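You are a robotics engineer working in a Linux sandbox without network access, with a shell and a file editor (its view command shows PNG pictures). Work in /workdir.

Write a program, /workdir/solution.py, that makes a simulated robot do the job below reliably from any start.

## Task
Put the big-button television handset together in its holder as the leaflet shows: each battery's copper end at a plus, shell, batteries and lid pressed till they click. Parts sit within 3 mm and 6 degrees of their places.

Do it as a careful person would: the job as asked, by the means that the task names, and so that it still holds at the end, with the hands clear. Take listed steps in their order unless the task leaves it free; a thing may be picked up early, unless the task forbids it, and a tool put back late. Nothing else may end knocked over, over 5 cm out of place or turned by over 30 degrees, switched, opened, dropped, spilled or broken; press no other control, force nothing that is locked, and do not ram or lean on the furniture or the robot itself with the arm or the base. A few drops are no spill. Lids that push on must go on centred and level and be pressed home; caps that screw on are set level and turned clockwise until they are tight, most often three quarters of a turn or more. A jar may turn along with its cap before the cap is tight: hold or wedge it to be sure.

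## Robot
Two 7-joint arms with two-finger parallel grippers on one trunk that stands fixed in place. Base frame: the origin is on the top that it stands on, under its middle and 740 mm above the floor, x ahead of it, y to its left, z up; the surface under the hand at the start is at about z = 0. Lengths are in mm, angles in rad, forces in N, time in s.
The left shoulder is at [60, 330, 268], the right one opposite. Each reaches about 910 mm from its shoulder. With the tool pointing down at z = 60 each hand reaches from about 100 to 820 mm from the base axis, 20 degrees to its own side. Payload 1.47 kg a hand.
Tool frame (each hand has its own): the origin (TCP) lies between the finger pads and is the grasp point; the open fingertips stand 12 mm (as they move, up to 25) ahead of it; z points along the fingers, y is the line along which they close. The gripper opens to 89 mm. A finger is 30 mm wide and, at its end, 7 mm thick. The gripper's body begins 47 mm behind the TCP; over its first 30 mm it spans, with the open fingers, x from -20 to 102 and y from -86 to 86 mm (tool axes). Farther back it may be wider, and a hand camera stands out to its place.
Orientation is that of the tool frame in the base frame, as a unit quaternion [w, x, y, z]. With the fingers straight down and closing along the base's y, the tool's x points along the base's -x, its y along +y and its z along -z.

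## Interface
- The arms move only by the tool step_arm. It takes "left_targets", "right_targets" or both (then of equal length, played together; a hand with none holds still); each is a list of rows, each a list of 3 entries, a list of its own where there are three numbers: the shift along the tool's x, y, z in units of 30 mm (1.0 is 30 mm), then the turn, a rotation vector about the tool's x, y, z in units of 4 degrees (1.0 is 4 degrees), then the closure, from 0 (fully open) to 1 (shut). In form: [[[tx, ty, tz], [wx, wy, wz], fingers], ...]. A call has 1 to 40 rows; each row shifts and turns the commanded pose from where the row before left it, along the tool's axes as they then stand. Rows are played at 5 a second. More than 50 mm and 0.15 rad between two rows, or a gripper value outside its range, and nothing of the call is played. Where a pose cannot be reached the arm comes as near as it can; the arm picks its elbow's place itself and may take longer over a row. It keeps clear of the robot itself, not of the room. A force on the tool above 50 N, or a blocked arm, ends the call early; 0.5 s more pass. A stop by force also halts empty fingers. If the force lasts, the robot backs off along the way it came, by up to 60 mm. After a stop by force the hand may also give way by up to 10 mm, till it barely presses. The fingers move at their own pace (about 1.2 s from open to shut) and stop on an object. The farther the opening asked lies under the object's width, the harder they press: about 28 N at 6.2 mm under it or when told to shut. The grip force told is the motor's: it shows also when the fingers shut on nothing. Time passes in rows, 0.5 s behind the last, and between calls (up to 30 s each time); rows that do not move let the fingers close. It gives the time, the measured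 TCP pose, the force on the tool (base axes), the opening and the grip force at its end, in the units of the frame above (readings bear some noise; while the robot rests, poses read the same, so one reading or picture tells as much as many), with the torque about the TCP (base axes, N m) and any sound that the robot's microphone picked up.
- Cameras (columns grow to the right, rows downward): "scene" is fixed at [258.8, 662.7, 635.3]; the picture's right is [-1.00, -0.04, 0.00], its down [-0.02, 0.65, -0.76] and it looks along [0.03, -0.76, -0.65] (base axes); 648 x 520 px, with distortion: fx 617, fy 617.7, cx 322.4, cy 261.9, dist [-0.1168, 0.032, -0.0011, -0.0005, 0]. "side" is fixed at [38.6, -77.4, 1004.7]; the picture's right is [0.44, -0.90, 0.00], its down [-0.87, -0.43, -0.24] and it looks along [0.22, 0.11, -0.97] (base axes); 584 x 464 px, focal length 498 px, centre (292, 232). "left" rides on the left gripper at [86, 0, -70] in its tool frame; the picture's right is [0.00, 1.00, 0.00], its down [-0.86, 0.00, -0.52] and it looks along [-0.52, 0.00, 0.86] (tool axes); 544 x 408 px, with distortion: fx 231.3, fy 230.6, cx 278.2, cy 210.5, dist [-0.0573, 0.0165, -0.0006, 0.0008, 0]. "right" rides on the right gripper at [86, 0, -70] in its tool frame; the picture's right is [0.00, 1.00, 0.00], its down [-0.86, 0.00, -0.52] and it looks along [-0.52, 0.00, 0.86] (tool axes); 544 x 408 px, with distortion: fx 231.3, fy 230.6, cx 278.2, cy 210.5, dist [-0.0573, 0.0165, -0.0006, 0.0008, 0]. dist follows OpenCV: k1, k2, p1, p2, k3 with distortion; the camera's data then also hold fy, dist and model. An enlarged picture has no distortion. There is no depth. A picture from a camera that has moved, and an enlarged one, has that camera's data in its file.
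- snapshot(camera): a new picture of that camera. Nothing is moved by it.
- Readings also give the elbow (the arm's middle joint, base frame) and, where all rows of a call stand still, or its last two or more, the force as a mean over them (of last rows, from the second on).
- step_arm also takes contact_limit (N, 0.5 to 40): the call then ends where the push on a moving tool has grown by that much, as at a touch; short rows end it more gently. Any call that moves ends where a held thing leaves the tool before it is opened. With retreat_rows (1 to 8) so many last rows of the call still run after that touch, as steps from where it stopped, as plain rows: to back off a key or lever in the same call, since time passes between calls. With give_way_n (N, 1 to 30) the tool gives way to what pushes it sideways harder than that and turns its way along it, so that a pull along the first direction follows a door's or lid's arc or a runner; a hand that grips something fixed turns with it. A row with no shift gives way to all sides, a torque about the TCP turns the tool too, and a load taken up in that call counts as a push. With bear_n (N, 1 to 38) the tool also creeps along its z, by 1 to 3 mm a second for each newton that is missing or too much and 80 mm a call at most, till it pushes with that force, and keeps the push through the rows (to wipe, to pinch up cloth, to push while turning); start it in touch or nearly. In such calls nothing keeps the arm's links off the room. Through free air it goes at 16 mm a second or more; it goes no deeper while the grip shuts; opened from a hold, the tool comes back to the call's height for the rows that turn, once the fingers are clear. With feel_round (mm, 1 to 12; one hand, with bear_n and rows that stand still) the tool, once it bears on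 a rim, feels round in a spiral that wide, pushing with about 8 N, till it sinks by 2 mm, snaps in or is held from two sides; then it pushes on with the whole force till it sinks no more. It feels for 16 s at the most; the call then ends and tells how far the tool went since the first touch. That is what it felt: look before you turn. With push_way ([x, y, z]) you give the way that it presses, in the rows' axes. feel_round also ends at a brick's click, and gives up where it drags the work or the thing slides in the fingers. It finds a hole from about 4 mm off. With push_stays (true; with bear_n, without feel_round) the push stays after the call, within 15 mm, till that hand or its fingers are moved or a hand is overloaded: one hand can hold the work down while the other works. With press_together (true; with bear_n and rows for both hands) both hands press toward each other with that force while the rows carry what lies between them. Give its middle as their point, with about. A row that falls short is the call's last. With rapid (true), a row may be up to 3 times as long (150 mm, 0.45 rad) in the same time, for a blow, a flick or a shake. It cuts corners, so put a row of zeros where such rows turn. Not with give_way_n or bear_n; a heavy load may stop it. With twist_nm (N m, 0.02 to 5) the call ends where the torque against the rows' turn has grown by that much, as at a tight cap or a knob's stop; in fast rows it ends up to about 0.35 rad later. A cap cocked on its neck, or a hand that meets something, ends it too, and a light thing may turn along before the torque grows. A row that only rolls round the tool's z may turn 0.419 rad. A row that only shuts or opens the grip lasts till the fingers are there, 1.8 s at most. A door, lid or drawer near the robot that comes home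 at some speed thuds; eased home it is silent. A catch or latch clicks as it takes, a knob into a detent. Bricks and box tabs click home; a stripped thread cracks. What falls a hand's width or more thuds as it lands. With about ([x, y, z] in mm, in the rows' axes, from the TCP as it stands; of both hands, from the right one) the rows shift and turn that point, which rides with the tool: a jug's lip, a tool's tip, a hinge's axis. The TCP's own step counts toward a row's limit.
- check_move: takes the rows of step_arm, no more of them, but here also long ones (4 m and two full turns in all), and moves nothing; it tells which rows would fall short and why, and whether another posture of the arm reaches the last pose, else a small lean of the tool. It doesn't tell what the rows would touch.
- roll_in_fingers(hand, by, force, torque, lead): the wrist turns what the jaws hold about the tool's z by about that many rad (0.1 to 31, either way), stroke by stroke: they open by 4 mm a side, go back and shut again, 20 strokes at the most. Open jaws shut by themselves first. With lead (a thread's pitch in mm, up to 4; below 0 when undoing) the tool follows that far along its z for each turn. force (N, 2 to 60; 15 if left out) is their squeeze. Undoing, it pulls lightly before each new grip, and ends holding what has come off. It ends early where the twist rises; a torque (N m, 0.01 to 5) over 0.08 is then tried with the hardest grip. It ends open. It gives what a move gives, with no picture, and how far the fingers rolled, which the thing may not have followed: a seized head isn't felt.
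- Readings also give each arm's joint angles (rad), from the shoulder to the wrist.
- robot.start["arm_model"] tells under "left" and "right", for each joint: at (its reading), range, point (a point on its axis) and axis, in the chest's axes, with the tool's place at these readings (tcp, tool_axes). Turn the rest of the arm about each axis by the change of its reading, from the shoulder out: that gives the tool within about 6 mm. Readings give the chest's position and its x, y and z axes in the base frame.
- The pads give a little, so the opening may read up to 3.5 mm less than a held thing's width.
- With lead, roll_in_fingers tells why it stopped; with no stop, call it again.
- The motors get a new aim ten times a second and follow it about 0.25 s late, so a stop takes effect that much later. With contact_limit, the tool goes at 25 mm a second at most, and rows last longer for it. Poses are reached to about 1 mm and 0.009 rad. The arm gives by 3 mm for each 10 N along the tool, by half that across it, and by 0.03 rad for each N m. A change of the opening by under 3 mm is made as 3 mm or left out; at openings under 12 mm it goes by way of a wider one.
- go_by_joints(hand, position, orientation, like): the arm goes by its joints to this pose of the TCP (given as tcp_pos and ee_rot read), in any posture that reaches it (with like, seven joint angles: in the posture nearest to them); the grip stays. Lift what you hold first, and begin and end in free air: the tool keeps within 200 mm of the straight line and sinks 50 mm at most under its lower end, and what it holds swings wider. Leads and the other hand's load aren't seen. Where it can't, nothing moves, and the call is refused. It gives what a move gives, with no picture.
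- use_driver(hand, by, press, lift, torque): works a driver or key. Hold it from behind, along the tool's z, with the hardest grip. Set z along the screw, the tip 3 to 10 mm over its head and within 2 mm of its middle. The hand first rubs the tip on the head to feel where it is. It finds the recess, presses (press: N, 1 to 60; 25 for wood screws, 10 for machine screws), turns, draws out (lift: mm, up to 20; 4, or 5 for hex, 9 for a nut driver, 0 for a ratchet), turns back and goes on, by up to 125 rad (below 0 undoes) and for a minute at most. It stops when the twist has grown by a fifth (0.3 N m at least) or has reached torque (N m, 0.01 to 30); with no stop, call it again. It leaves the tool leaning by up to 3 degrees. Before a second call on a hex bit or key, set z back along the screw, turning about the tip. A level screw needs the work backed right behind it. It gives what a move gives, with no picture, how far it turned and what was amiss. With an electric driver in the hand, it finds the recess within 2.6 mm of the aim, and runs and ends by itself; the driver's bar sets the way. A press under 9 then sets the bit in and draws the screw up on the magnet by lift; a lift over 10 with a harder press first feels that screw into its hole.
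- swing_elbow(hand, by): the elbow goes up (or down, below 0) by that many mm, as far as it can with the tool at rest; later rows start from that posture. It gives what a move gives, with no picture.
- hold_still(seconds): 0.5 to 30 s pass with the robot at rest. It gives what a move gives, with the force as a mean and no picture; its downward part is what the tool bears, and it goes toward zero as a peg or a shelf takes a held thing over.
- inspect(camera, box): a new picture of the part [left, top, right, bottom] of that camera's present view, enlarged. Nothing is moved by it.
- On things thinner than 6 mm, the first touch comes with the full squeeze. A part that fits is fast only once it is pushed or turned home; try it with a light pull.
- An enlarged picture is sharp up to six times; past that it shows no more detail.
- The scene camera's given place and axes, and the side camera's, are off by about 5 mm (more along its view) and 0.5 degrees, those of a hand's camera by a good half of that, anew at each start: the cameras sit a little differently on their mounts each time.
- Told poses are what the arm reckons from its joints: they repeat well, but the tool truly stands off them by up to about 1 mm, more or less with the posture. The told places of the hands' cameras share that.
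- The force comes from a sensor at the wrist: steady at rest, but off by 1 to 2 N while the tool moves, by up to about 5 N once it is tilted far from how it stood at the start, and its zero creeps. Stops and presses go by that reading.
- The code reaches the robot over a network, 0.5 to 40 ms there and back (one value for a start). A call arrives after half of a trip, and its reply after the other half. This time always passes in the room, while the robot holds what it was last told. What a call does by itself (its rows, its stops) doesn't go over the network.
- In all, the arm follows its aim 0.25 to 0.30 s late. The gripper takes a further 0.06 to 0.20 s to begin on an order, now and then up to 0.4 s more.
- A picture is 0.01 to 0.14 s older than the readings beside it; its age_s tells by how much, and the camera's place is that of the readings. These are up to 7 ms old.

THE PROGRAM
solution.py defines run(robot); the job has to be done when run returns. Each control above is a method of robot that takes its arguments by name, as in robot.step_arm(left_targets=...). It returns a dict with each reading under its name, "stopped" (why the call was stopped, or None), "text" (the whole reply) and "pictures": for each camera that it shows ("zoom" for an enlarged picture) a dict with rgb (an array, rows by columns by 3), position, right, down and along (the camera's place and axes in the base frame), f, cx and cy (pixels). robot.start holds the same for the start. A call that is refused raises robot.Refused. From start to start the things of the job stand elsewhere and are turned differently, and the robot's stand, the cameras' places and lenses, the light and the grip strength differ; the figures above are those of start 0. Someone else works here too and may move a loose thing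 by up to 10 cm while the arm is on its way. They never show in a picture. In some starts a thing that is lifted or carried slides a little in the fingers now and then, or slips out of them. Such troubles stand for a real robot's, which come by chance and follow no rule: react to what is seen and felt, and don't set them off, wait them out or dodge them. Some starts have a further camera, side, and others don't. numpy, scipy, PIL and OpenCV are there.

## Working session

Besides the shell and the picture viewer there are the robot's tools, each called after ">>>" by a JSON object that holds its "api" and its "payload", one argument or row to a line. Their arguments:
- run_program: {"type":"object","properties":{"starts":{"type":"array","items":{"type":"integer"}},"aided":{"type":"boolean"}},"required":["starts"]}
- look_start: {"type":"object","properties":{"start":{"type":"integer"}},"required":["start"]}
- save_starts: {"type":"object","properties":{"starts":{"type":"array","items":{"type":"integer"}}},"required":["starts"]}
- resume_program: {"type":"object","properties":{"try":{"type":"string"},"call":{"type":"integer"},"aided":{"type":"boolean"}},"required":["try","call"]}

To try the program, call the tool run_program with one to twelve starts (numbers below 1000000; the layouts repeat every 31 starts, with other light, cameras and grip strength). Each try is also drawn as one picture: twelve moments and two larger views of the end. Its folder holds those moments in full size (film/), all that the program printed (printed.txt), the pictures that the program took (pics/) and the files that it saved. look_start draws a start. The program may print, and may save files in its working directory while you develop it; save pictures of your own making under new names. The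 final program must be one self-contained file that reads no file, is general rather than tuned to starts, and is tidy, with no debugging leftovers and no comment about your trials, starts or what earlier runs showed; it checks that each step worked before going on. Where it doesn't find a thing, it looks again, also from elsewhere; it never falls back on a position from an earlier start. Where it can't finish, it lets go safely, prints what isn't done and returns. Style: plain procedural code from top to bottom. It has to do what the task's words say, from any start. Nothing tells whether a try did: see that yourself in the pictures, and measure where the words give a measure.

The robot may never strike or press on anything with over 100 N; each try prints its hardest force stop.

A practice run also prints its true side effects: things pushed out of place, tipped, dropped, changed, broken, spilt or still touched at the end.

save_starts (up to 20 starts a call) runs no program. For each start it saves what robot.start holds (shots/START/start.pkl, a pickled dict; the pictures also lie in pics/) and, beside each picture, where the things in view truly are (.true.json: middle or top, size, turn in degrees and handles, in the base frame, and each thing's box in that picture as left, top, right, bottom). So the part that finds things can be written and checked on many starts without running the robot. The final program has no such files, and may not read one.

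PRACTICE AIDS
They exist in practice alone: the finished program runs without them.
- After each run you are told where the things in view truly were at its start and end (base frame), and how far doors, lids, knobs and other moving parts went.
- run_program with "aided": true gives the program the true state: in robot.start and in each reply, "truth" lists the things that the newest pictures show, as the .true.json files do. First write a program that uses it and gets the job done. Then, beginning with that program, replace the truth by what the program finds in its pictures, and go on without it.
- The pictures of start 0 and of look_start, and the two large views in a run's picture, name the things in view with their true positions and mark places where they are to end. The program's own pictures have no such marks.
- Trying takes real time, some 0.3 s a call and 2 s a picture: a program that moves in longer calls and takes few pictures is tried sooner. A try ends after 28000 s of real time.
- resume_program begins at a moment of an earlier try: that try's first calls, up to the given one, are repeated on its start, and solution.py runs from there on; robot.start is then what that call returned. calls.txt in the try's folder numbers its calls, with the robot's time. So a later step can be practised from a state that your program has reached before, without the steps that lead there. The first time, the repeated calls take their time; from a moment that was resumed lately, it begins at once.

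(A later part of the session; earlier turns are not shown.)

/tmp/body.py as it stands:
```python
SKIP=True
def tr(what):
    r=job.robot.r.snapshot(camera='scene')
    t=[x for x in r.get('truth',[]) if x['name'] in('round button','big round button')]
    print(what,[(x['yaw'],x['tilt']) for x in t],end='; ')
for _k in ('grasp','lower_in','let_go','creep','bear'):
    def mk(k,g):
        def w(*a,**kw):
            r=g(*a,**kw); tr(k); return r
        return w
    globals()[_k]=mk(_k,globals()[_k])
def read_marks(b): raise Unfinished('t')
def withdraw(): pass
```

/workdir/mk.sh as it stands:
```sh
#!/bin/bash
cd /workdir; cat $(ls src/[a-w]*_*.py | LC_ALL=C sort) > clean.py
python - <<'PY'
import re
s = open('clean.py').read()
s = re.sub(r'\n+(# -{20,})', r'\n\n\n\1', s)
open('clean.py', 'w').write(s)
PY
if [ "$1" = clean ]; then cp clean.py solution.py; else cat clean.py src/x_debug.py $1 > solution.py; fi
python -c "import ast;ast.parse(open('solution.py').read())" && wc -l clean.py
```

>>> {"api": "run_program", "payload": {
  "starts": [162,163,164,165,166,167,168,169,170,171,172,173],
  "aided": false
}}

```text
start 162: the program ran to its end; ended at 377 s after 315 calls; force stops 0; side effects: none; picture: runs/065_start162/film.png
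truly, at the start (base frame, mm): round button middle [397.0, 164.0, 8.0], turned 164.0 degrees; rocker button middle [241.0, 182.0, 8.0], turned -87.0 degrees; rocker button middle [465.0, 161.0, 8.0], turned -121.0 degrees; big round button middle [301.0, 102.0, 8.0], turned -75.0 degrees; square button middle [346.0, 282.0, 8.0], turned 91.0 degrees; square button middle [286.0, 185.0, 8.0], turned -68.0 degrees; square button middle [230.0, 98.0, 8.0], turned -93.0 degrees; square button middle [277.0, 20.0, 8.0], turned -106.0 degrees; circuit board middle [438.0, -3.0, 17.0], turned -91.0 degrees; handset back shell middle [150.0, -63.0, 10.0], turned -62.0 degrees; copper-ended battery middle [273.0, -112.0, 5.0], turned 12.0 degrees; copper-ended battery middle [296.0, -315.0, 10.0], turned 81.0 degrees; battery lid middle [359.0, -279.0, 18.0], turned -103.0 degrees; handset front shell middle [355.0, -40.0, 24.0], turned -90.0 degrees; ribbed rest middle [438.0, -3.0, 6.0], turned -91.0 degrees; battery rest middle [310.0, -268.0, 9.0], turned -103.0 degrees
truly, at the end (base frame, mm): round button middle [366.0, -113.0, 19.0], turned 180.0 degrees; rocker button middle [368.0, -79.0, 19.0], turned -90.0 degrees; rocker button middle [343.0, -80.0, 19.0], turned -90.0 degrees; big round button middle [355.0, -42.0, 19.0], turned -90.0 degrees; square button middle [368.0, -9.0, 19.0], turned 90.0 degrees; square button middle [343.0, -9.0, 19.0], turned -90.0 degrees; square button middle [368.0, 18.0, 19.0], turned -89.0 degrees; square button middle [342.0, 19.0, 19.0], turned -90.0 degrees; circuit board middle [355.0, -39.0, 32.0], turned -90.0 degrees; handset back shell middle [355.0, -39.0, 33.0], turned -90.0 degrees; copper-ended battery middle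 [348.0, 10.0, 37.0], turned -91.0 degrees; copper-ended battery middle [362.0, 10.0, 37.0], turned 90.0 degrees; battery lid middle [355.0, 10.0, 43.0], turned -90.0 degrees; network plug middle [410.0, -523.0, 7.0], turned -90.0 degrees; video lead middle [293.0, -405.0, 3.0]
The handset is put together.

start 163: the program ran to its end; ended at 386 s after 314 calls; force stops 0; side effects: none; picture: runs/065_start163/film.png
truly, at the start (base frame, mm): round button middle [477.0, 231.0, 8.0], turned -91.0 degrees; rocker button middle [221.0, 202.0, 8.0], turned -123.0 degrees; rocker button middle [265.0, 279.0, 8.0], turned -64.0 degrees; big round button middle [242.0, 142.0, 8.0], turned -58.0 degrees; square button middle [426.0, 262.0, 8.0], turned -82.0 degrees; square button middle [284.0, 66.0, 8.0], turned -39.0 degrees; square button middle [397.0, 219.0, 8.0], turned -52.0 degrees; square button middle [318.0, 229.0, 8.0], turned 37.0 degrees; circuit board middle [445.0, 47.0, 17.0], turned -91.0 degrees; handset back shell middle [139.0, 91.0, 10.0], turned -93.0 degrees; copper-ended battery middle [257.0, -49.0, 5.0], turned 151.0 degrees; copper-ended battery middle [363.0, -165.0, 13.0], turned -83.0 degrees; battery lid middle [428.0, -157.0, 18.0], turned -83.0 degrees; handset leaflet middle [607.0, 95.0, 133.0], turned -91.0 degrees; router middle [574.0, -238.0, 80.0], turned -90.0 degrees; handset front shell middle [355.0, 60.0, 24.0], turned -90.0 degrees
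truly, at the end (base frame, mm): round button middle [367.0, -14.0, 19.0], turned -89.0 degrees; rocker button middle [343.0, 19.0, 19.0], turned -90.0 degrees; rocker button middle [368.0, 19.0, 19.0], turned -89.0 degrees; big round button middle [355.0, 57.0, 19.0], turned -89.0 degrees; square button middle [368.0, 89.0, 19.0], turned -90.0 degrees; square button middle [343.0, 90.0, 19.0], turned 0.0 degrees; square button middle [368.0, 117.0, 19.0], turned -90.0 degrees; square button middle [343.0, 117.0, 19.0], turned 0.0 degrees; circuit board middle [355.0, 60.0, 32.0], turned -90.0 degrees; handset back shell middle [356.0, 59.0, 33.0], turned -90.0 degrees; copper-ended battery middle [362.0, 108.0, 37.0], turned 91.0 degrees; copper-ended battery middle [348.0, 108.0, 37.0], turned -89.0 degrees; battery lid middle [355.0, 108.0, 44.0], turned -89.0 degrees
The handset is put together.

start 164: the program ran to its end; ended at 536 s after 385 calls; force stops 0; side effects: none; picture: runs/065_start164/film.png
truly, at the start (base frame, mm): round button middle [406.0, 141.0, 8.0], turned -125.0 degrees; rocker button middle [227.0, 164.0, 8.0], turned 42.0 degrees; rocker button middle [277.0, 129.0, 8.0], turned -32.0 degrees; big round button middle [452.0, 65.0, 8.0], turned -114.0 degrees; square button middle [440.0, 210.0, 8.0], turned 95.0 degrees; square button middle [252.0, 74.0, 8.0], turned -79.0 degrees; square button middle [385.0, 101.0, 8.0], turned -82.0 degrees; square button middle [344.0, 114.0, 8.0], turned 160.0 degrees; circuit board middle [449.0, -94.0, 17.0], turned -84.0 degrees; handset back shell middle [176.0, -35.0, 10.0], turned -24.0 degrees; copper-ended battery middle [168.0, -246.0, 5.0], turned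 -105.0 degrees; copper-ended battery middle [294.0, -228.0, 13.0], turned -90.0 degrees; battery lid middle [360.0, -216.0, 18.0], turned -97.0 degrees; router middle [574.0, -338.0, 80.0], turned -90.0 degrees; handset leaflet middle [616.0, -65.0, 133.0], turned -89.0 degrees; battery rest middle [310.0, -210.0, 9.0], turned -97.0 degrees
truly, at the end (base frame, mm): round button middle [366.0, -112.0, 19.0], turned 176.0 degrees; rocker button middle [343.0, -79.0, 19.0], turned 90.0 degrees; rocker button middle [368.0, -79.0, 19.0], turned -89.0 degrees; big round button middle [355.0, -41.0, 19.0], turned -93.0 degrees; square button middle [368.0, -9.0, 19.0], turned 90.0 degrees; square button middle [343.0, -9.0, 19.0], turned -90.0 degrees; square button middle [368.0, 19.0, 19.0], turned -90.0 degrees; square button middle [343.0, 19.0, 19.0], turned 178.0 degrees; circuit board middle [355.0, -39.0, 32.0], turned -90.0 degrees; handset back shell middle [356.0, -39.0, 33.0], turned -90.0 degrees; copper-ended battery middle [363.0, 10.0, 37.0], turned 90.0 degrees; copper-ended battery middle [348.0, 10.0, 37.0], turned -90.0 degrees; battery lid middle [356.0, 10.0, 44.0], turned -90.0 degrees; network plug middle [410.0, -523.0, 7.0], turned -90.0 degrees; video lead middle [294.0, -405.0, 3.0]
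The handset is put together.

start 165: the program ran to its end; ended at 368 s after 295 calls; force stops 0; side effects: none; picture: runs/065_start165/film.png
truly, at the start (base frame, mm): round button middle [346.0, 118.0, 8.0], turned -113.0 degrees; rocker button middle [222.0, 160.0, 8.0], turned -161.0 degrees; rocker button middle [434.0, 254.0, 8.0], turned 134.0 degrees; big round button middle [288.0, 128.0, 8.0], turned -87.0 degrees; square button middle [443.0, 201.0, 8.0], turned 90.0 degrees; square button middle [287.0, 86.0, 8.0], turned 41.0 degrees; square button middle [343.0, 260.0, 8.0], turned -17.0 degrees; square button middle [370.0, 162.0, 8.0], turned 175.0 degrees; circuit board middle [449.0, -56.0, 17.0], turned -95.0 degrees; handset back shell middle [216.0, -51.0, 10.0], turned -63.0 degrees; copper-ended battery middle [263.0, -238.0, 13.0], turned -96.0 degrees; copper-ended battery middle [312.0, -180.0, 5.0], turned -166.0 degrees; battery lid middle [372.0, -249.0, 18.0], turned -96.0 degrees; handset front shell middle [355.0, -40.0, 24.0], turned -90.0 degrees; handset leaflet middle [609.0, -55.0, 133.0], turned -90.0 degrees; battery rest middle [322.0, -244.0, 9.0], turned -96.0 degrees
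truly, at the end (base frame, mm): round button middle [366.0, -113.0, 19.0], turned -90.0 degrees; rocker button middle [368.0, -80.0, 19.0], turned -90.0 degrees; rocker button middle [343.0, -81.0, 19.0], turned 90.0 degrees; big round button middle [356.0, -42.0, 19.0], turned -90.0 degrees; square button middle [368.0, -10.0, 19.0], turned 90.0 degrees; square button middle [343.0, -11.0, 19.0], turned 0.0 degrees; square button middle [368.0, 17.0, 19.0], turned -90.0 degrees; square button middle [343.0, 18.0, 19.0], turned -180.0 degrees; circuit board middle [355.0, -41.0, 32.0], turned -90.0 degrees; handset back shell middle [356.0, -40.0, 33.0], turned -90.0 degrees; copper-ended battery middle [363.0, 9.0, 37.0], turned 90.0 degrees; copper-ended battery middle [348.0, 9.0, 37.0], turned -90.0 degrees; battery lid middle [355.0, 9.0, 43.0], turned -90.0 degrees; network plug middle [410.0, -523.0, 7.0], turned -90.0 degrees; video lead middle [294.0, -405.0, 3.0]
The handset is put together.

start 166: the program ran to its end; ended at 439 s after 316 calls; force stops 0; side effects: none; picture: runs/065_start166/film.png
truly, at the start (base frame, mm): round button middle [368.0, 218.0, 8.0], turned 91.0 degrees; rocker button middle [240.0, 249.0, 8.0], turned 108.0 degrees; rocker button middle [434.0, 286.0, 8.0], turned 23.0 degrees; big round button middle [267.0, 187.0, 8.0], turned -65.0 degrees; square button middle [439.0, 219.0, 8.0], turned 68.0 degrees; square button middle [333.0, 205.0, 8.0], turned -25.0 degrees; square button middle [207.0, 178.0, 8.0], turned 85.0 degrees; square button middle [351.0, 146.0, 8.0], turned 57.0 degrees; circuit board middle [409.0, 38.0, 17.0], turned -95.0 degrees; handset back shell middle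 [160.0, 40.0, 10.0], turned -68.0 degrees; copper-ended battery middle [174.0, -127.0, 5.0], turned 167.0 degrees; copper-ended battery middle [290.0, -175.0, 13.0], turned -90.0 degrees; battery lid middle [355.0, -175.0, 18.0], turned -90.0 degrees; handset leaflet middle [572.0, -4.0, 133.0], turned -90.0 degrees; handset front shell middle [305.0, 10.0, 24.0], turned -90.0 degrees; battery rest middle [305.0, -175.0, 9.0], turned -90.0 degrees
truly, at the end (base frame, mm): round button middle [317.0, -63.0, 19.0], turned 88.0 degrees; rocker button middle [318.0, -31.0, 19.0], turned 90.0 degrees; rocker button middle [293.0, -31.0, 19.0], turned 90.0 degrees; big round button middle [306.0, 8.0, 19.0], turned -90.0 degrees; square button middle [318.0, 39.0, 19.0], turned 90.0 degrees; square button middle [293.0, 39.0, 19.0], turned -89.0 degrees; square button middle [318.0, 68.0, 19.0], turned 90.0 degrees; square button middle [292.0, 67.0, 19.0], turned 0.0 degrees; circuit board middle [305.0, 9.0, 32.0], turned -90.0 degrees; handset back shell middle [305.0, 9.0, 33.0], turned -90.0 degrees; copper-ended battery middle [298.0, 58.0, 37.0], turned -89.0 degrees; copper-ended battery middle [312.0, 59.0, 37.0], turned 90.0 degrees; battery lid middle [305.0, 58.0, 43.0], turned -90.0 degrees; network plug middle [360.0, -473.0, 7.0], turned -90.0 degrees
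The handset is put together.

start 167: the program ran to its end; ended at 452 s after 322 calls; force stops 0; side effects: none; picture: runs/065_start167/film.png
truly, at the start (base frame, mm): round button middle [300.0, 325.0, 8.0], turned 81.0 degrees; rocker button middle [412.0, 204.0, 8.0], turned -167.0 degrees; rocker button middle [195.0, 433.0, 8.0], turned -100.0 degrees; big round button middle [384.0, 302.0, 8.0], turned 17.0 degrees; square button middle [211.0, 367.0, 8.0], turned -85.0 degrees; square button middle [501.0, 387.0, 8.0], turned -108.0 degrees; square button middle [258.0, 269.0, 8.0], turned -164.0 degrees; square button middle [420.0, 359.0, 8.0], turned 19.0 degrees; circuit board middle [315.0, 540.0, 17.0], turned 48.0 degrees; handset back shell middle [619.0, 450.0, 10.0], turned -177.0 degrees; copper-ended battery middle [624.0, 673.0, 5.0], turned -165.0 degrees; copper-ended battery middle [513.0, 657.0, 13.0], turned 63.0 degrees; battery lid middle [456.0, 687.0, 18.0], turned 63.0 degrees; handset leaflet middle [210.0, 670.0, 133.0], turned 45.0 degrees; ribbed rest middle [315.0, 540.0, 6.0], turned 48.0 degrees; handset front shell middle [414.0, 492.0, 24.0], turned 45.0 degrees
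truly, at the end (base frame, mm): round button middle [458.0, 552.0, 19.0], turned 135.0 degrees; rocker button middle [434.0, 529.0, 19.0], turned -135.0 degrees; rocker button middle [451.0, 511.0, 19.0], turned -135.0 degrees; big round button middle [415.0, 493.0, 19.0], turned 44.0 degrees; square button middle [384.0, 480.0, 19.0], turned -45.0 degrees; square button middle [401.0, 462.0, 19.0], turned -135.0 degrees; square button middle [364.0, 460.0, 19.0], turned -133.0 degrees; square button middle [382.0, 442.0, 19.0], turned 46.0 degrees; circuit board middle [414.0, 492.0, 32.0], turned 45.0 degrees; handset back shell middle [414.0, 492.0, 33.0], turned 45.0 degrees; copper-ended battery middle [384.0, 452.0, 37.0], turned 45.0 degrees; copper-ended battery middle [374.0, 462.0, 37.0], turned -135.0 degrees; battery lid middle [379.0, 457.0, 43.0], turned 45.0 degrees
The handset is put together.

start 168: the program ran to its end; ended at 595 s after 416 calls; force stops 1, the hardest at 50 N; side effects: none; picture: runs/065_start168/film.png
truly, at the start (base frame, mm): round button middle [358.0, -30.0, 8.0], turned 176.0 degrees; rocker button middle [240.0, 79.0, 8.0], turned 117.0 degrees; rocker button middle [385.0, 157.0, 8.0], turned -17.0 degrees; big round button middle [187.0, 9.0, 8.0], turned 60.0 degrees; square button middle [390.0, 80.0, 8.0], turned -127.0 degrees; square button middle [186.0, 91.0, 8.0], turned -156.0 degrees; square button middle [382.0, 43.0, 8.0], turned -69.0 degrees; square button middle [280.0, 102.0, 8.0], turned -113.0 degrees; circuit board middle [410.0, -90.0, 17.0], turned -90.0 degrees; handset back shell middle [97.0, -148.0, 10.0], turned -27.0 degrees; copper-ended battery middle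 [247.0, -346.0, 13.0], turned -14.0 degrees; copper-ended battery middle [235.0, -228.0, 5.0], turned 39.0 degrees; battery lid middle [352.0, -297.0, 18.0], turned -82.0 degrees; handset leaflet middle [552.0, -42.0, 133.0], turned -89.0 degrees; router middle [524.0, -388.0, 80.0], turned -90.0 degrees; battery rest middle [302.0, -305.0, 9.0], turned -82.0 degrees
truly, at the end (base frame, mm): round button middle [317.0, -164.0, 19.0], turned -178.0 degrees; rocker button middle [318.0, -131.0, 19.0], turned 90.0 degrees; big round button middle [305.0, -93.0, 19.0], turned 0.0 degrees; square button middle [318.0, -61.0, 19.0], turned -90.0 degrees; square button middle [293.0, -61.0, 19.0], turned 180.0 degrees; square button middle [318.0, -33.0, 19.0], turned -90.0 degrees; square button middle [293.0, -33.0, 19.0], turned -89.0 degrees; circuit board middle [306.0, -91.0, 32.0], turned -90.0 degrees; handset back shell middle [306.0, -90.0, 33.0], turned -90.0 degrees; copper-ended battery middle [313.0, -41.0, 37.0], turned 90.0 degrees; copper-ended battery middle [298.0, -41.0, 37.0], turned -91.0 degrees; battery lid middle [306.0, -42.0, 44.0], turned -90.0 degrees; network plug middle [360.0, -573.0, 7.0], turned -90.0 degrees; video lead middle [244.0, -455.0, 3.0]; video plug middle [358.0, -507.0, 6.0], turned -90.0 degrees
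The handset is put together.

start 169: the program ran to its end; ended at 704 s after 480 calls; force stops 0; side effects: none; picture: runs/065_start169/film.png
truly, at the start (base frame, mm): round button middle [339.0, 78.0, 8.0], turned -100.0 degrees; rocker button middle [73.0, -13.0, 8.0], turned 102.0 degrees; rocker button middle [378.0, 99.0, 8.0], turned 108.0 degrees; big round button middle [282.0, 107.0, 8.0], turned -55.0 degrees; square button middle [519.0, 143.0, 8.0], turned 141.0 degrees; square button middle [228.0, -56.0, 8.0], turned 175.0 degrees; square button middle [172.0, 63.0, 8.0], turned -81.0 degrees; square button middle [402.0, 40.0, 8.0], turned -172.0 degrees; circuit board middle [419.0, -149.0, 17.0], turned -90.0 degrees; handset back shell middle [69.0, -108.0, 10.0], turned 4.0 degrees; copper-ended battery middle [201.0, -258.0, 13.0], turned 61.0 degrees; copper-ended battery middle [176.0, -343.0, 5.0], turned -27.0 degrees; battery lid middle [332.0, -259.0, 18.0], turned -83.0 degrees; router middle [524.0, -388.0, 80.0], turned -90.0 degrees; handset leaflet middle [570.0, -110.0, 133.0], turned -94.0 degrees; battery rest middle [282.0, -265.0, 9.0], turned -83.0 degrees
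truly, at the end (base frame, mm): round button middle [317.0, -162.0, 19.0], turned -90.0 degrees; rocker button middle [318.0, -129.0, 19.0], turned 90.0 degrees; rocker button middle [293.0, -129.0, 19.0], turned 90.0 degrees; big round button middle [306.0, -91.0, 19.0], turned -90.0 degrees; square button middle [318.0, -59.0, 19.0], turned 90.0 degrees; square button middle [293.0, -59.0, 19.0], turned 180.0 degrees; square button middle [318.0, -31.0, 19.0], turned -89.0 degrees; square button middle [293.0, -31.0, 19.0], turned 180.0 degrees; circuit board middle [306.0, -89.0, 32.0], turned -90.0 degrees; handset back shell middle [306.0, -89.0, 33.0], turned -90.0 degrees; copper-ended battery middle [298.0, -40.0, 37.0], turned -90.0 degrees; copper-ended battery middle [313.0, -40.0, 37.0], turned 90.0 degrees; battery lid middle [306.0, -40.0, 44.0], turned -90.0 degrees; network plug middle [360.0, -573.0, 7.0], turned -90.0 degrees; video lead middle [244.0, -455.0, 3.0]; video plug middle [358.0, -507.0, 6.0], turned -90.0 degrees
The handset is put together.

start 170: the program ran to its end; ended at 405 s after 331 calls; force stops 0; side effects: none; picture: runs/065_start170/film.png
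truly, at the start (base frame, mm): round button middle [453.0, 211.0, 8.0], turned -82.0 degrees; rocker button middle [281.0, 255.0, 8.0], turned 1.0 degrees; rocker button middle [408.0, 272.0, 8.0], turned 21.0 degrees; big round button middle [353.0, 216.0, 8.0], turned -88.0 degrees; square button middle [473.0, 305.0, 8.0], turned -155.0 degrees; square button middle [218.0, 141.0, 8.0], turned 144.0 degrees; square button middle [252.0, 183.0, 8.0], turned 11.0 degrees; square button middle [394.0, 216.0, 8.0], turned -154.0 degrees; circuit board middle [460.0, 60.0, 17.0], turned -90.0 degrees; handset back shell middle [171.0, -66.0, 10.0], turned -82.0 degrees; copper-ended battery middle [255.0, -56.0, 5.0], turned -119.0 degrees; copper-ended battery middle [362.0, -188.0, 5.0], turned -88.0 degrees; battery lid middle [426.0, -114.0, 18.0], turned -89.0 degrees; battery rest middle [376.0, -115.0, 9.0], turned -89.0 degrees; handset front shell middle [355.0, 60.0, 24.0], turned -90.0 degrees; ribbed rest middle [460.0, 60.0, 6.0], turned -90.0 degrees
truly, at the end (base frame, mm): round button middle [367.0, -13.0, 19.0], turned -92.0 degrees; rocker button middle [368.0, 20.0, 19.0], turned -90.0 degrees; rocker button middle [343.0, 20.0, 19.0], turned 90.0 degrees; big round button middle [356.0, 58.0, 19.0], turned -90.0 degrees; square button middle [368.0, 90.0, 19.0], turned 179.0 degrees; square button middle [343.0, 90.0, 19.0], turned -180.0 degrees; square button middle [368.0, 118.0, 19.0], turned 0.0 degrees; square button middle [343.0, 118.0, 19.0], turned -180.0 degrees; circuit board middle [356.0, 60.0, 32.0], turned -90.0 degrees; handset back shell middle [356.0, 60.0, 33.0], turned -90.0 degrees; copper-ended battery middle [348.0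, 109.0, 37.0], turned -90.0 degrees; copper-ended battery middle [363.0, 109.0, 37.0], turned 90.0 degrees; battery lid middle [356.0, 109.0, 43.0], turned -90.0 degrees
The handset is put together.

start 171: the program ran to its end; ended at 747 s after 522 calls; force stops 0; side effects: none; picture: runs/065_start171/film.png
truly, at the start (base frame, mm): round button middle [458.0, 206.0, 8.0], turned -96.0 degrees; rocker button middle [212.0, 255.0, 8.0], turned 118.0 degrees; rocker button middle [449.0, 375.0, 8.0], turned -12.0 degrees; big round button middle [343.0, 259.0, 8.0], turned -73.0 degrees; square button middle [453.0, 285.0, 8.0], turned -159.0 degrees; square button middle [287.0, 237.0, 8.0], turned 150.0 degrees; square button middle [294.0, 275.0, 8.0], turned -137.0 degrees; square button middle [348.0, 203.0, 8.0], turned -72.0 degrees; circuit board middle [460.0, 57.0, 17.0], turned -91.0 degrees; handset back shell middle [214.0, 70.0, 10.0], turned 99.0 degrees; copper-ended battery middle [288.0, -35.0, 5.0], turned -99.0 degrees; copper-ended battery middle [331.0, -123.0, 13.0], turned -88.0 degrees; battery lid middle [395.0, -120.0, 18.0], turned -88.0 degrees; handset leaflet middle [607.0, 114.0, 133.0], turned -92.0 degrees; ribbed rest middle [460.0, 57.0, 6.0], turned -91.0 degrees; handset front shell middle [355.0, 60.0, 24.0], turned -90.0 degrees
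truly, at the end (base frame, mm): round button middle [367.0, -13.0, 19.0], turned -81.0 degrees; rocker button middle [368.0, 20.0, 19.0], turned 90.0 degrees; rocker button middle [343.0, 20.0, 19.0], turned -90.0 degrees; big round button middle [356.0, 58.0, 19.0], turned -89.0 degrees; square button middle [368.0, 90.0, 19.0], turned 180.0 degrees; square button middle [343.0, 90.0, 19.0], turned 90.0 degrees; square button middle [368.0, 118.0, 19.0], turned -180.0 degrees; square button middle [343.0, 118.0, 19.0], turned -90.0 degrees; circuit board middle [355.0, 60.0, 32.0], turned -90.0 degrees; handset back shell middle [356.0, 60.0, 33.0], turned -90.0 degrees; copper-ended battery middle [363.0, 109.0, 37.0], turned 91.0 degrees; copper-ended battery middle [349.0, 109.0, 37.0], turned -90.0 degrees; battery lid middle [356.0, 109.0, 43.0], turned -90.0 degrees
The handset is put together.

start 172: the program ran to its end; ended at 360 s after 293 calls; force stops 1, the hardest at 50 N; side effects: none; picture: runs/065_start172/film.png
truly, at the start (base frame, mm): round button middle [526.0, -213.0, 8.0], turned 22.0 degrees; rocker button middle [353.0, -247.0, 8.0], turned -101.0 degrees; rocker button middle [435.0, -68.0, 8.0], turned -83.0 degrees; big round button middle [431.0, -232.0, 8.0], turned -40.0 degrees; square button middle [432.0, -144.0, 8.0], turned -3.0 degrees; square button middle [426.0, -302.0, 8.0], turned -175.0 degrees; square button middle [324.0, -182.0, 8.0], turned -128.0 degrees; square button middle [548.0, -181.0, 8.0], turned -31.0 degrees; circuit board middle [638.0, -288.0, 17.0], turned -48.0 degrees; handset back shell middle [438.0, -461.0, 10.0], turned 162.0 degrees; copper-ended battery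 middle [590.0, -513.0, 5.0], turned -134.0 degrees; copper-ended battery middle [695.0, -521.0, 13.0], turned -32.0 degrees; battery lid middle [729.0, -466.0, 18.0], turned -32.0 degrees; handset front shell middle [562.0, -343.0, 24.0], turned -45.0 degrees; handset leaflet middle [712.0, -135.0, 133.0], turned -47.0 degrees; ribbed rest middle [638.0, -288.0, 6.0], turned -48.0 degrees
truly, at the end (base frame, mm): round button middle [622.0, -387.0, 19.0], turned 45.0 degrees; rocker button middle [601.0, -362.0, 19.0], turned -45.0 degrees; rocker button middle [583.0, -380.0, 19.0], turned -45.0 degrees; big round button middle [564.0, -344.0, 19.0], turned -44.0 degrees; square button middle [551.0, -313.0, 19.0], turned -45.0 degrees; square button middle [533.0, -331.0, 19.0], turned -134.0 degrees; square button middle [531.0, -293.0, 19.0], turned -136.0 degrees; square button middle [514.0, -311.0, 19.0], turned -45.0 degrees; circuit board middle [563.0, -343.0, 32.0], turned -45.0 degrees; handset back shell middle [563.0, -343.0, 33.0], turned -45.0 degrees; copper-ended battery middle [523.0, -313.0, 37.0], turned -45.0 degrees; copper-ended battery middle [533.0, -303.0, 37.0], turned 135.0 degrees; battery lid middle [528.0, -308.0, 43.0], turned -45.0 degrees
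The handset is put together.

start 173: the program ran to its end; ended at 410 s after 313 calls; force stops 0; side effects: none; picture: runs/065_start173/film.png
truly, at the start (base frame, mm): round button middle [458.0, 24.0, 8.0], turned 145.0 degrees; rocker button middle [290.0, 85.0, 8.0], turned -89.0 degrees; rocker button middle [378.0, 91.0, 8.0], turned -83.0 degrees; big round button middle [287.0, 13.0, 8.0], turned -101.0 degrees; square button middle [435.0, 76.0, 8.0], turned 51.0 degrees; square button middle [155.0, -41.0, 8.0], turned 2.0 degrees; square button middle [324.0, 100.0, 8.0], turned 63.0 degrees; square button middle [391.0, 9.0, 8.0], turned -107.0 degrees; circuit board middle [452.0, -142.0, 17.0], turned -97.0 degrees; handset back shell middle [157.0, -139.0, 10.0], turned 14.0 degrees; copper-ended battery middle [235.0, -300.0, 13.0], turned 103.0 degrees; copper-ended battery middle [273.0, -418.0, 5.0], turned 104.0 degrees; battery lid middle [330.0, -321.0, 18.0], turned -90.0 degrees; battery rest middle [280.0, -321.0, 9.0], turned -90.0 degrees; handset front shell middle [355.0, -140.0, 24.0], turned -90.0 degrees; handset leaflet middle [625.0, -111.0, 133.0], turned -92.0 degrees
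truly, at the end (base frame, mm): round button middle [366.0, -212.0, 19.0], turned 87.0 degrees; rocker button middle [343.0, -179.0, 19.0], turned -90.0 degrees; rocker button middle [368.0, -179.0, 19.0], turned -90.0 degrees; big round button middle [355.0, -141.0, 19.0], turned -89.0 degrees; square button middle [368.0, -109.0, 19.0], turned 2.0 degrees; square button middle [343.0, -109.0, 19.0], turned -2.0 degrees; square button middle [368.0, -81.0, 19.0], turned -1.0 degrees; square button middle [343.0, -81.0, 19.0], turned -89.0 degrees; circuit board middle [356.0, -139.0, 32.0], turned -90.0 degrees; handset back shell middle [356.0, -139.0, 33.0], turned -90.0 degrees; copper-ended battery middle [348.0, -90.0, 37.0], turned -90.0 degrees; copper-ended battery middle [362.0, -90.0, 37.0], turned 90.0 degrees; battery lid middle [355.0, -90.0, 43.0], turned -89.0 degrees; video lead middle [294.0, -505.0, 3.0]; network plug middle [410.0, -623.0, 7.0], turned -90.0 degrees; video plug middle [408.0, -557.0, 6.0], turned -90.0 degrees
The handset is put together.
```

```bash
cd /workdir && for r in 168 172; do echo == $r; ls runs/065_start$r | head; grep -n -i -E "force|stop" runs/065_start$r/calls.txt | head -20; head -5 runs/065_start$r/calls.txt; done; cat fv.py | head -40; cat rs.py; cat lg.sh
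```

```text
== 168
calls.txt
film
film.png
pics
printed.txt
solution.py
1 0.1 s inspect
2 1.6 s swing_elbow
3 7.1 s step_arm
4 8.9 s step_arm
5 8.9 s snapshot
== 172
calls.txt
film
film.png
pics
printed.txt
solution.py
1 0.1 s inspect
2 2.1 s step_arm
3 3.6 s swing_elbow
4 12.2 s step_arm
5 13.0 s step_arm
import sys
from mont import mont
d=sys.argv[1]; ns=sys.argv[4:]
mont([f'runs/{d}/fit{int(n):03d}.jpg' for n in ns],int(sys.argv[2]),int(sys.argv[3]),'v/a.png',ns)
"""rs.py RUN CALL [body.py]: build a solution that resumes from a saved state"""
import sys,base64,subprocess,glob
run,call=sys.argv[1],int(sys.argv[2])
S=base64.b64encode(open(max(f for f in glob.glob(f"runs/{run}/state*.pkl") if int(f[-8:-4])<=call),"rb").read()).decode()
body=open(sys.argv[3]).read() if len(sys.argv)>3 else ''
open('/tmp/extra.py','w').write(f'''
import base64
def begin(robot):
    load_state(robot,pickle.loads(base64.b64decode("{S}")))
    _calls[0]={call}; job.now.setdefault('time_s',0); call("hold_still",seconds=0.5)
def find_holder(): pass
def calibrate_hands(): pass
_as0=assemble
def assemble(part):
    if not part.seated: _as0(part)
_cb=check_buttons; _rm=read_marks
def check_buttons(b):
    if not job.parts[8].seated and not SKIP: _cb(b)
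def read_marks(b):
    if not SKIP or not READ: _rm(b)
SKIP=False; READ=False
'''+body)
subprocess.run(['./mk.sh','/tmp/extra.py'])
#!/bin/bash
# lg.sh run from to [width]
awk -v a=$2 -v b=$3 '/^\[/{split(substr($1,2),x," "); n=x[1]+0} n>=a&&n<=b&&/^\[/' runs/$1/log.txt | sed -E "s/step //; s/\{.contact_limit.: 4(.0)?\}//; s/stopped in row ([0-9]+) \([a-z]+ hand\): the force on the tool changed.*/TOUCH \1/; s/\/assem[a-z]*//; s/ +/ /g" | cut -c1-${4:-150}
```

View /workdir/runs/065_start168/film.png

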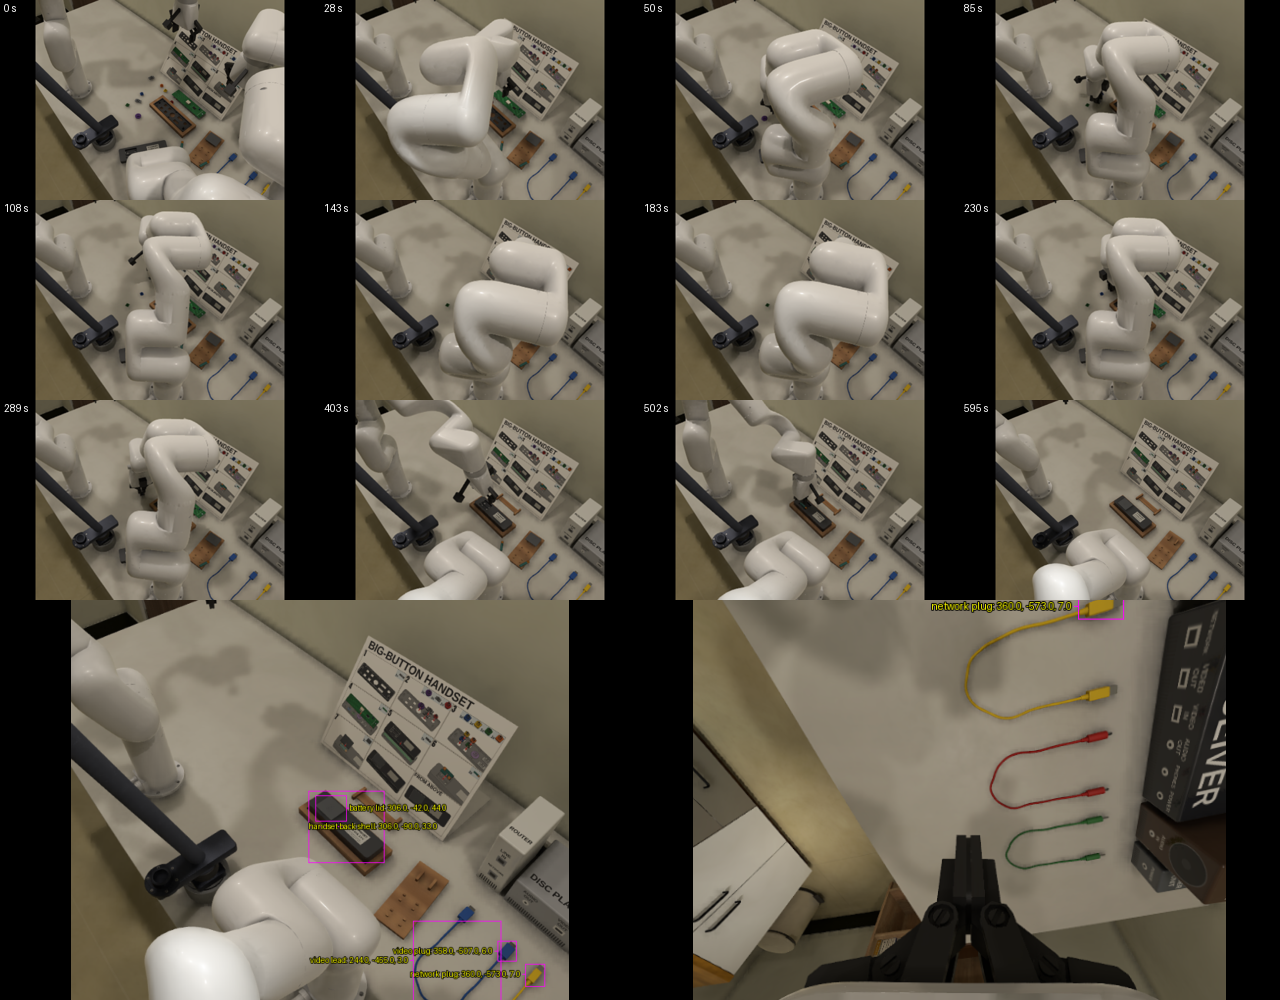

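```bash
cd /workdir && cp solution.py final_065.py && cp -r src src_065 && ./mk.sh && ls runs/065_start168/pics | wc -l
```

```text
1322 clean.py
310
```

>>> {"api": "run_program", "payload": {
  "starts": [168,172],
  "aided": false
}}

```text
start 168: the program ran to its end; ended at 558 s after 399 calls; force stops 0; side effects: none; picture: runs/066_start168/film.png
truly, at the start (base frame, mm): round button middle [358.0, -30.0, 8.0], turned 176.0 degrees; rocker button middle [240.0, 79.0, 8.0], turned 117.0 degrees; rocker button middle [385.0, 157.0, 8.0], turned -17.0 degrees; big round button middle [187.0, 9.0, 8.0], turned 60.0 degrees; square button middle [390.0, 80.0, 8.0], turned -127.0 degrees; square button middle [186.0, 91.0, 8.0], turned -156.0 degrees; square button middle [382.0, 43.0, 8.0], turned -69.0 degrees; square button middle [280.0, 102.0, 8.0], turned -113.0 degrees; circuit board middle [410.0, -90.0, 17.0], turned -90.0 degrees; handset back shell middle [97.0, -148.0, 10.0], turned -27.0 degrees; copper-ended battery middle [247.0, -346.0, 13.0], turned -14.0 degrees; copper-ended battery middle [235.0, -228.0, 5.0], turned 39.0 degrees; battery lid middle [352.0, -297.0, 18.0], turned -82.0 degrees; handset leaflet middle [552.0, -42.0, 133.0], turned -89.0 degrees; router middle [524.0, -388.0, 80.0], turned -90.0 degrees; battery rest middle [302.0, -305.0, 9.0], turned -82.0 degrees
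truly, at the end (base frame, mm): round button middle [316.0, -163.0, 19.0], turned -180.0 degrees; rocker button middle [318.0, -129.0, 19.0], turned 90.0 degrees; big round button middle [305.0, -92.0, 19.0], turned -1.0 degrees; square button middle [317.0, -60.0, 19.0], turned -91.0 degrees; square button middle [293.0, -60.0, 19.0], turned 180.0 degrees; square button middle [318.0, -32.0, 19.0], turned -90.0 degrees; square button middle [293.0, -31.0, 19.0], turned -90.0 degrees; circuit board middle [305.0, -90.0, 32.0], turned -90.0 degrees; handset back shell middle [305.0, -89.0, 33.0], turned -90.0 degrees; copper-ended battery middle [312.0, -40.0, 37.0], turned 90.0 degrees; copper-ended battery middle [298.0, -40.0, 37.0], turned -90.0 degrees; battery lid middle [305.0, -40.0, 44.0], turned -90.0 degrees; network plug middle [360.0, -573.0, 7.0], turned -90.0 degrees; video lead middle [244.0, -455.0, 3.0]; video plug middle [358.0, -507.0, 6.0], turned -90.0 degrees
117 down round; 230 go ; 245 down back shell; 305 down back shell; The handset is put together.

start 172: the program ran to its end; ended at 468 s after 344 calls; force stops 0; side effects: none; picture: runs/066_start172/film.png
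truly, at the start (base frame, mm): round button middle [526.0, -213.0, 8.0], turned 22.0 degrees; rocker button middle [353.0, -247.0, 8.0], turned -101.0 degrees; rocker button middle [435.0, -68.0, 8.0], turned -83.0 degrees; big round button middle [431.0, -232.0, 8.0], turned -40.0 degrees; square button middle [432.0, -144.0, 8.0], turned -3.0 degrees; square button middle [426.0, -302.0, 8.0], turned -175.0 degrees; square button middle [324.0, -182.0, 8.0], turned -128.0 degrees; square button middle [548.0, -181.0, 8.0], turned -31.0 degrees; circuit board middle [638.0, -288.0, 17.0], turned -48.0 degrees; handset back shell middle [438.0, -461.0, 10.0], turned 162.0 degrees; copper-ended battery middle [590.0, -513.0, 5.0], turned -134.0 degrees; copper-ended battery middle [695.0, -521.0, 13.0], turned -32.0 degrees; battery lid middle [729.0, -466.0, 18.0], turned -32.0 degrees; handset front shell middle [562.0, -343.0, 24.0], turned -45.0 degrees; handset leaflet middle [712.0, -135.0, 133.0], turned -47.0 degrees; ribbed rest middle [638.0, -288.0, 6.0], turned -48.0 degrees
truly, at the end (base frame, mm): round button middle [622.0, -386.0, 19.0], turned 47.0 degrees; rocker button middle [600.0, -362.0, 19.0], turned -45.0 degrees; rocker button middle [582.0, -380.0, 19.0], turned -45.0 degrees; big round button middle [564.0, -344.0, 19.0], turned -45.0 degrees; square button middle [550.0, -312.0, 19.0], turned -45.0 degrees; square button middle [532.0, -330.0, 19.0], turned -135.0 degrees; square button middle [530.0, -292.0, 19.0], turned -135.0 degrees; square button middle [513.0, -310.0, 19.0], turned -43.0 degrees; circuit board middle [563.0, -343.0, 32.0], turned -45.0 degrees; handset back shell middle [562.0, -342.0, 33.0], turned -45.0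 degrees; copper-ended battery middle [523.0, -313.0, 37.0], turned -45.0 degrees; copper-ended battery middle [533.0, -303.0, 37.0], turned 135.0 degrees; battery lid middle [528.0, -308.0, 43.0], turned -45.0 degrees
195 go held thing l; 199 down back shell; 202 show back shell; 242 loca first battery; 260 down first battery; 285 gras second battery; 304 down second battery; The handset is put together.
```

```bash
cd /workdir && python - <<'E'
for r in ('065_start172','065_start168'):
    L=[l.split() for l in open(f'runs/{r}/calls.txt')]
    t=0;out=[]
    for l in L:
        n=int(l[0]);tt=float(l[1]);nm={'step_arm':'s','inspect':'I','snapshot':'P','check_move':'c','swing_elbow':'E','go_by_joints':'J'}.get(l[3],l[3])
        out.append((f'[{n}]' if n%10==0 else '')+nm+(f'{tt-t:.1f}' if nm in 'sEJ' else ''));t=tt
    print(r,' '.join(out));print()
E
ls runs/065_start172/pics | tr '\n' ' ' | cut -c1-1500; cat runs/065_start172/pics/$(ls runs/065_start172/pics | grep json | sed -n 20p)
```

```text
065_start172 I s2.0 E1.5 s8.6 s0.8 P I I I [10]s2.7 I I s4.0 I I s2.5 I I c [20]s1.6 P I I I I I I I I [30]I I I I c s1.9 I s3.5 s1.3 s3.0 [40]I I s1.7 s0.9 s1.4 s1.0 I c s2.0 I [50]s3.3 s1.3 s3.8 I I s1.8 s1.6 s0.9 s1.2 s0.9 [60]s1.1 I c s3.8 P I I I c E0.8 [70]s1.6 P I I I c s2.7 I s3.5 s1.3 [80]s4.4 I I s1.6 s1.5 s1.0 s1.1 s1.4 s1.0 I [90]c s1.7 I s3.5 s1.3 s3.2 I I s1.7 s1.0 [100]s1.3 s1.0 I c s2.4 I s3.2 s1.2 s3.1 I [110]I s1.7 s1.2 s1.3 s1.0 I c s1.9 I s3.3 [120]s1.3 s2.4 I I s1.7 s1.6 s3.1 s0.9 s1.2 s1.4 [130]s0.9 I c s2.2 I s3.2 s1.4 s3.3 I I [140]s1.7 s0.9 s1.4 s0.9 I c s1.6 I s3.3 s1.3 [150]s2.6 I I s1.9 s1.5 s1.0 s1.1 s1.4 s1.2 I [160]c s3.8 I I I I I I I I [170]c s1.1 I I s1.7 I I s3.4 s1.3 s2.2 [180]I I s1.5 s3.2 s0.7 s2.2 s1.2 s1.3 c s1.9 [190]I I s2.2 I I s3.6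 s1.3 s3.4 I I [200]s1.9 s1.6 s1.3 s1.4 s1.0 I I c s3.2 I [210]I s5.2 I I s3.3 s1.7 s5.5 I I s2.7 [220]s0.9 s1.4 s0.9 I I s1.8 s1.1 s3.6 s2.1 s2.2 [230]s1.4 c s4.0 I I c s3.5 I s3.4 I [240]s3.6 s1.1 s4.0 I s1.6 s1.5 s1.3 s1.0 I s1.6 [250]s0.9 s3.6 s2.1 s1.4 c s3.2 I s5.3 I s3.8 [260]s1.9 E1.0 s5.6 I s1.4 s1.5 s1.4 s0.9 I s1.6 [270]s3.2 s3.6 s2.1 s1.4 c s0.9 I s2.2 I s3.6 [280]s1.9 s3.5 I s2.0 s0.9 s1.4 s1.0 I s1.8 s0.9 [290]s3.4 s2.1 s1.4 s8.6

065_start168 I E1.5 s5.5 s1.8 P I I I s2.8 [10]I I s3.9 I I s2.6 I I s3.8 E1.5 [20]s3.6 I I E1.3 s2.6 I I E1.2 s3.8 I [30]I E1.7 s1.5 I I c E0.9 s2.4 P I [40]I I I I I I I I I I [50]c s2.9 I c s2.9 P I I c s5.2 [60]I c s1.6 I s3.5 s1.3 s3.4 I I s1.6 [70]s1.0 s1.4 s1.5 I c s1.8 I s3.3 s1.3 s3.4 [80]I I s1.5 s1.6 s0.9 s1.2 s1.3 s1.2 I c [90]s4.6 P I I I I I I I c [100]s1.4 P I I I c s2.3 I s3.4 s1.4 [110]s4.0 I I s1.7 s1.2 s1.3 s1.0 I c s3.8 [120]I c s1.3 P I I c s3.8 P I [130]c s4.0 I c s2.0 P I c s3.4 I [140]c s4.4 I c s1.4 P I I c s3.8 [150]P I c s1.3 I c s4.0 I c s6.3 [160]I s5.8 s1.2 s1.4 s2.8 s0.7 s2.5 s1.4 s1.3 c [170]s1.8 I s3.3 s1.3 s3.6 I I s1.7 s1.2 s1.3 [180]s1.0 I c s2.4 I s3.3 s1.3 s2.8 I I [190]s1.7 s1.1 s1.4 s0.9 I c s2.0 I s3.3 s1.3 [200]s3.0 I I s1.7 s0.9 s1.4 s0.9 I c s1.5 [210]I s3.2 s1.4 s2.3 I I s1.7 s1.0 s1.3 s1.0 [220]I c s1.6 I s3.5 s1.3 s2.6 I I s1.7 [230]s1.1 s1.4 s1.0 I c s3.7 I I I I [240]I I I I c s3.5 I I s1.8 I [250]I s3.4 s1.4 s2.3 I I s2.3 s1.1 s1.4 s0.9 [260]I I s4.6 E1.1 c E1.1 s3.7 I I E1.4 [270]s2.5 I I s3.5 s1.6 s3.4 I I s2.7 s1.0 [280]s1.3 s1.0 I I s2.0 s1.2 s3.6 s2.1 s2.2 s2.1 [290]s2.2 s1.3 c s3.8 P I c s1.1 I s6.3 [300]s3.6 s3.6 s2.2 s2.1 s2.2 s2.1 s0.9 c s3.8 P [310]I c s1.2 I c s3.5 s4.2 s1.9 s1.2 s2.6 [320]s0.8 s2.5 s1.1 s1.4 c s1.6 I I s1.8 I [330]I s3.4 s1.9 s2.6 I I s2.6 s1.5 s1.9 s1.4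 [340]s0.9 I I s1.8 s1.2 s3.6 s2.1 s2.2 s1.3 c [350]s3.8 I I c s3.6 I s4.4 I s3.4 s1.1 [360]s5.0 I s1.5 s1.1 s1.4 s1.0 I s1.6 s1.0 s3.5 [370]s2.2 s1.3 c s3.2 I s3.6 I s4.4 s1.9 s4.1 [380]I s1.4 s1.0 s1.3 s1.0 I s1.8 s3.2 s3.6 s2.1 [390]s1.4 s7.1 E1.5 c E1.0 s3.9 I E1.9 s2.1 I [400]s3.5 s1.8 s3.6 I s1.7 s1.6 s7.9 s1.5 s1.4 s0.9 [410]I s1.8 s0.9 s3.3 s2.2 s1.3 s7.8

000_left.json 000_left.png 000_right.json 000_right.png 000_scene.json 000_scene.png 000_side.json 000_side.png 001_zoom.json 001_zoom.png 007_right.json 007_right.png 008_zoom.json 008_zoom.png 009_zoom.json 009_zoom.png 010_zoom.json 010_zoom.png 012_zoom.json 012_zoom.png 013_zoom.json 013_zoom.png 016_zoom.json 016_zoom.png 017_zoom.json 017_zoom.png 019_zoom.json 019_zoom.png 020_zoom.json 020_zoom.png 023_right.json 023_right.png 024_zoom.json 024_zoom.png 025_zoom.json 025_zoom.png 026_zoom.json 026_zoom.png 027_zoom.json 027_zoom.png 028_zoom.json 028_zoom.png 030_zoom.json 030_zoom.png 031_zoom.json 031_zoom.png 032_zoom.json 032_zoom.png 033_zoom.json 033_zoom.png 034_zoom.json 034_zoom.png 035_zoom.json 035_zoom.png 036_zoom.json 036_zoom.png 039_zoom.json 039_zoom.png 044_zoom.json 044_zoom.png 045_zoom.json 045_zoom.png 051_zoom.json 051_zoom.png 055_zoom.json 055_zoom.png 060_zoom.json 060_zoom.png 061_zoom.json 061_zoom.png 069_zoom.json 069_zoom.png 073_right.json 073_right.png 074_zoom.json 074_zoom.png 075_zoom.json 075_zoom.png 076_zoom.json 076_zoom.png 080_right.json 080_right.png 081_zoom.json 081_zoom.png 082_zoom.json 082_zoom.png 083_zoom.json 083_zoom.png 087_zoom.json 087_zoom.png 092_zoom.json 092_zoom.png 093_zoom.json 093_zoom.png 101_zoom.json 101_zoom.png 104_zoom.json 104_zoom.png 109_zoom.json 109_zoom.png 110_zoom.json 110_zoom.png 116_zoom.json 116_zoom.png 120_zoom.json 120_zoom.png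 125_zoom.json 125_zoom.png 126_zoom.json 126_zoom.png 131
{"position": [607.4, -299.0, 287.9], "right": [0.7056, -0.7086, 0.0002], "down": [-0.4932, -0.4909, 0.7182], "along": [-0.5089, -0.5068, -0.6958], "f": 1287.9, "cx": -772.6, "cy": 827.9, "age_s": 0.071}
```

```bash
cd /workdir && cat > solution.py <<'E'
def run(robot):
    print(str(robot.start.get("stopped")), "|", robot.start["text"][:700])
E
sed -n 120,130p runs/065_start172/calls.txt
```

```text
120 123.2 s step_arm
121 125.6 s step_arm
122 125.6 s inspect
123 125.8 s inspect
124 127.5 s step_arm
125 129.1 s step_arm
126 132.2 s step_arm
127 133.1 s step_arm
128 134.3 s step_arm
129 135.7 s step_arm
130 136.6 s step_arm
```

>>> {"api": "resume_program", "payload": {
  "try": "065_start172",
  "call": 127
}}

```text
start 172: the program ran to its end; ended at 133 s after 0 calls; force stops 1, the hardest at 50 N; side effects: rc green is still touched; picture: runs/067_start172/film.png
truly, at the start (base frame, mm): round button middle [526.0, -213.0, 8.0], turned 22.0 degrees; rocker button middle [353.0, -247.0, 8.0], turned -101.0 degrees; rocker button middle [435.0, -68.0, 8.0], turned -83.0 degrees; big round button middle [431.0, -232.0, 8.0], turned -40.0 degrees; square button middle [432.0, -144.0, 8.0], turned -3.0 degrees; square button middle [426.0, -302.0, 8.0], turned -175.0 degrees; square button middle [324.0, -182.0, 8.0], turned -128.0 degrees; square button middle [548.0, -181.0, 8.0], turned -31.0 degrees; circuit board middle [638.0, -288.0, 17.0], turned -48.0 degrees; handset back shell middle [438.0, -461.0, 10.0], turned 162.0 degrees; copper-ended battery middle [590.0, -513.0, 5.0], turned -134.0 degrees; copper-ended battery middle [695.0, -521.0, 13.0], turned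 -32.0 degrees; battery lid middle [729.0, -466.0, 18.0], turned -32.0 degrees; handset front shell middle [562.0, -343.0, 24.0], turned -45.0 degrees; handset leaflet middle [712.0, -135.0, 133.0], turned -47.0 degrees; ribbed rest middle [638.0, -288.0, 6.0], turned -48.0 degrees
truly, at the end (base frame, mm): round button middle [622.0, -387.0, 19.0], turned 45.0 degrees; rocker button middle [600.0, -362.0, 19.0], turned -45.0 degrees; rocker button middle [582.0, -380.0, 19.0], turned -45.0 degrees; big round button middle [564.0, -344.0, 19.0], turned -44.0 degrees; square button middle [551.0, -312.0, 19.0], turned -45.0 degrees; square button middle [533.0, -330.0, 23.0], turned -135.0 degrees; square button middle [324.0, -182.0, 8.0], turned -128.0 degrees; square button middle [548.0, -181.0, 8.0], turned -31.0 degrees; circuit board middle [638.0, -288.0, 17.0], turned -48.0 degrees; handset back shell middle [438.0, -461.0, 10.0], turned 162.0 degrees; copper-ended battery middle [590.0, -513.0, 5.0], turned -134.0 degrees; copper-ended battery middle [695.0, -521.0, 13.0], turned -32.0 degrees; battery lid middle [729.0, -466.0, 18.0], turned -32.0 degrees; handset front shell middle [563.0, -343.0, 24.0], turned -45.0 degrees; ribbed rest middle [638.0, -288.0, 6.0], turned -48.0 degrees; battery rest middle [702.0, -508.0, 9.0], turned -32.0 degrees
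None | time_s: 133.1
left_tcp_pos: [380.4, 145.1, 299.8]
left_ee_rot: [0.0, 0.0, 1.0, 0.0]
left_force: [-0.1, 0.0, 0.0]
left_torque: [-0.01, -0.01, -0.01]
left_opening: 88.7
left_grip_force: 0.1
left_joint angles: [0.487, -0.37, 0.031, 2.201, 0.012, 1.309, -2.628]
left_elbow: [8.8, 355.0, 560.1]
right_tcp_pos: [533.6, -330.8, 48.7]
right_ee_rot: [0.001, 0.384, 0.924, 0.004]
right_force: [0.1, -0.1, 0.0]
right_torque: [0.02, 0.01, -0.01]
right_opening: 7.6
right_grip_force: 28.1
right_joint angles: [0.065, 0.302, -0.066, 2.232, 0.049, 0.604, -2.395]
right_elbow: [197.0, -324.8, 532.1]
right joints allow a turn about the tool's z of: [6.109, -0.698]
chest position: [0.1, 0.1, 268.1]
chest axes: [[1.0
```

```bash
cd /workdir && cat > solution.py <<'E'
def run(robot):
    s = robot.start
    print(str(s.get("stopped")), "|", [l for l in s["text"].splitlines() if not l.startswith(("left_", "chest", "right_joint", "right_elbow"))])
E
```

```text
(no output)
```

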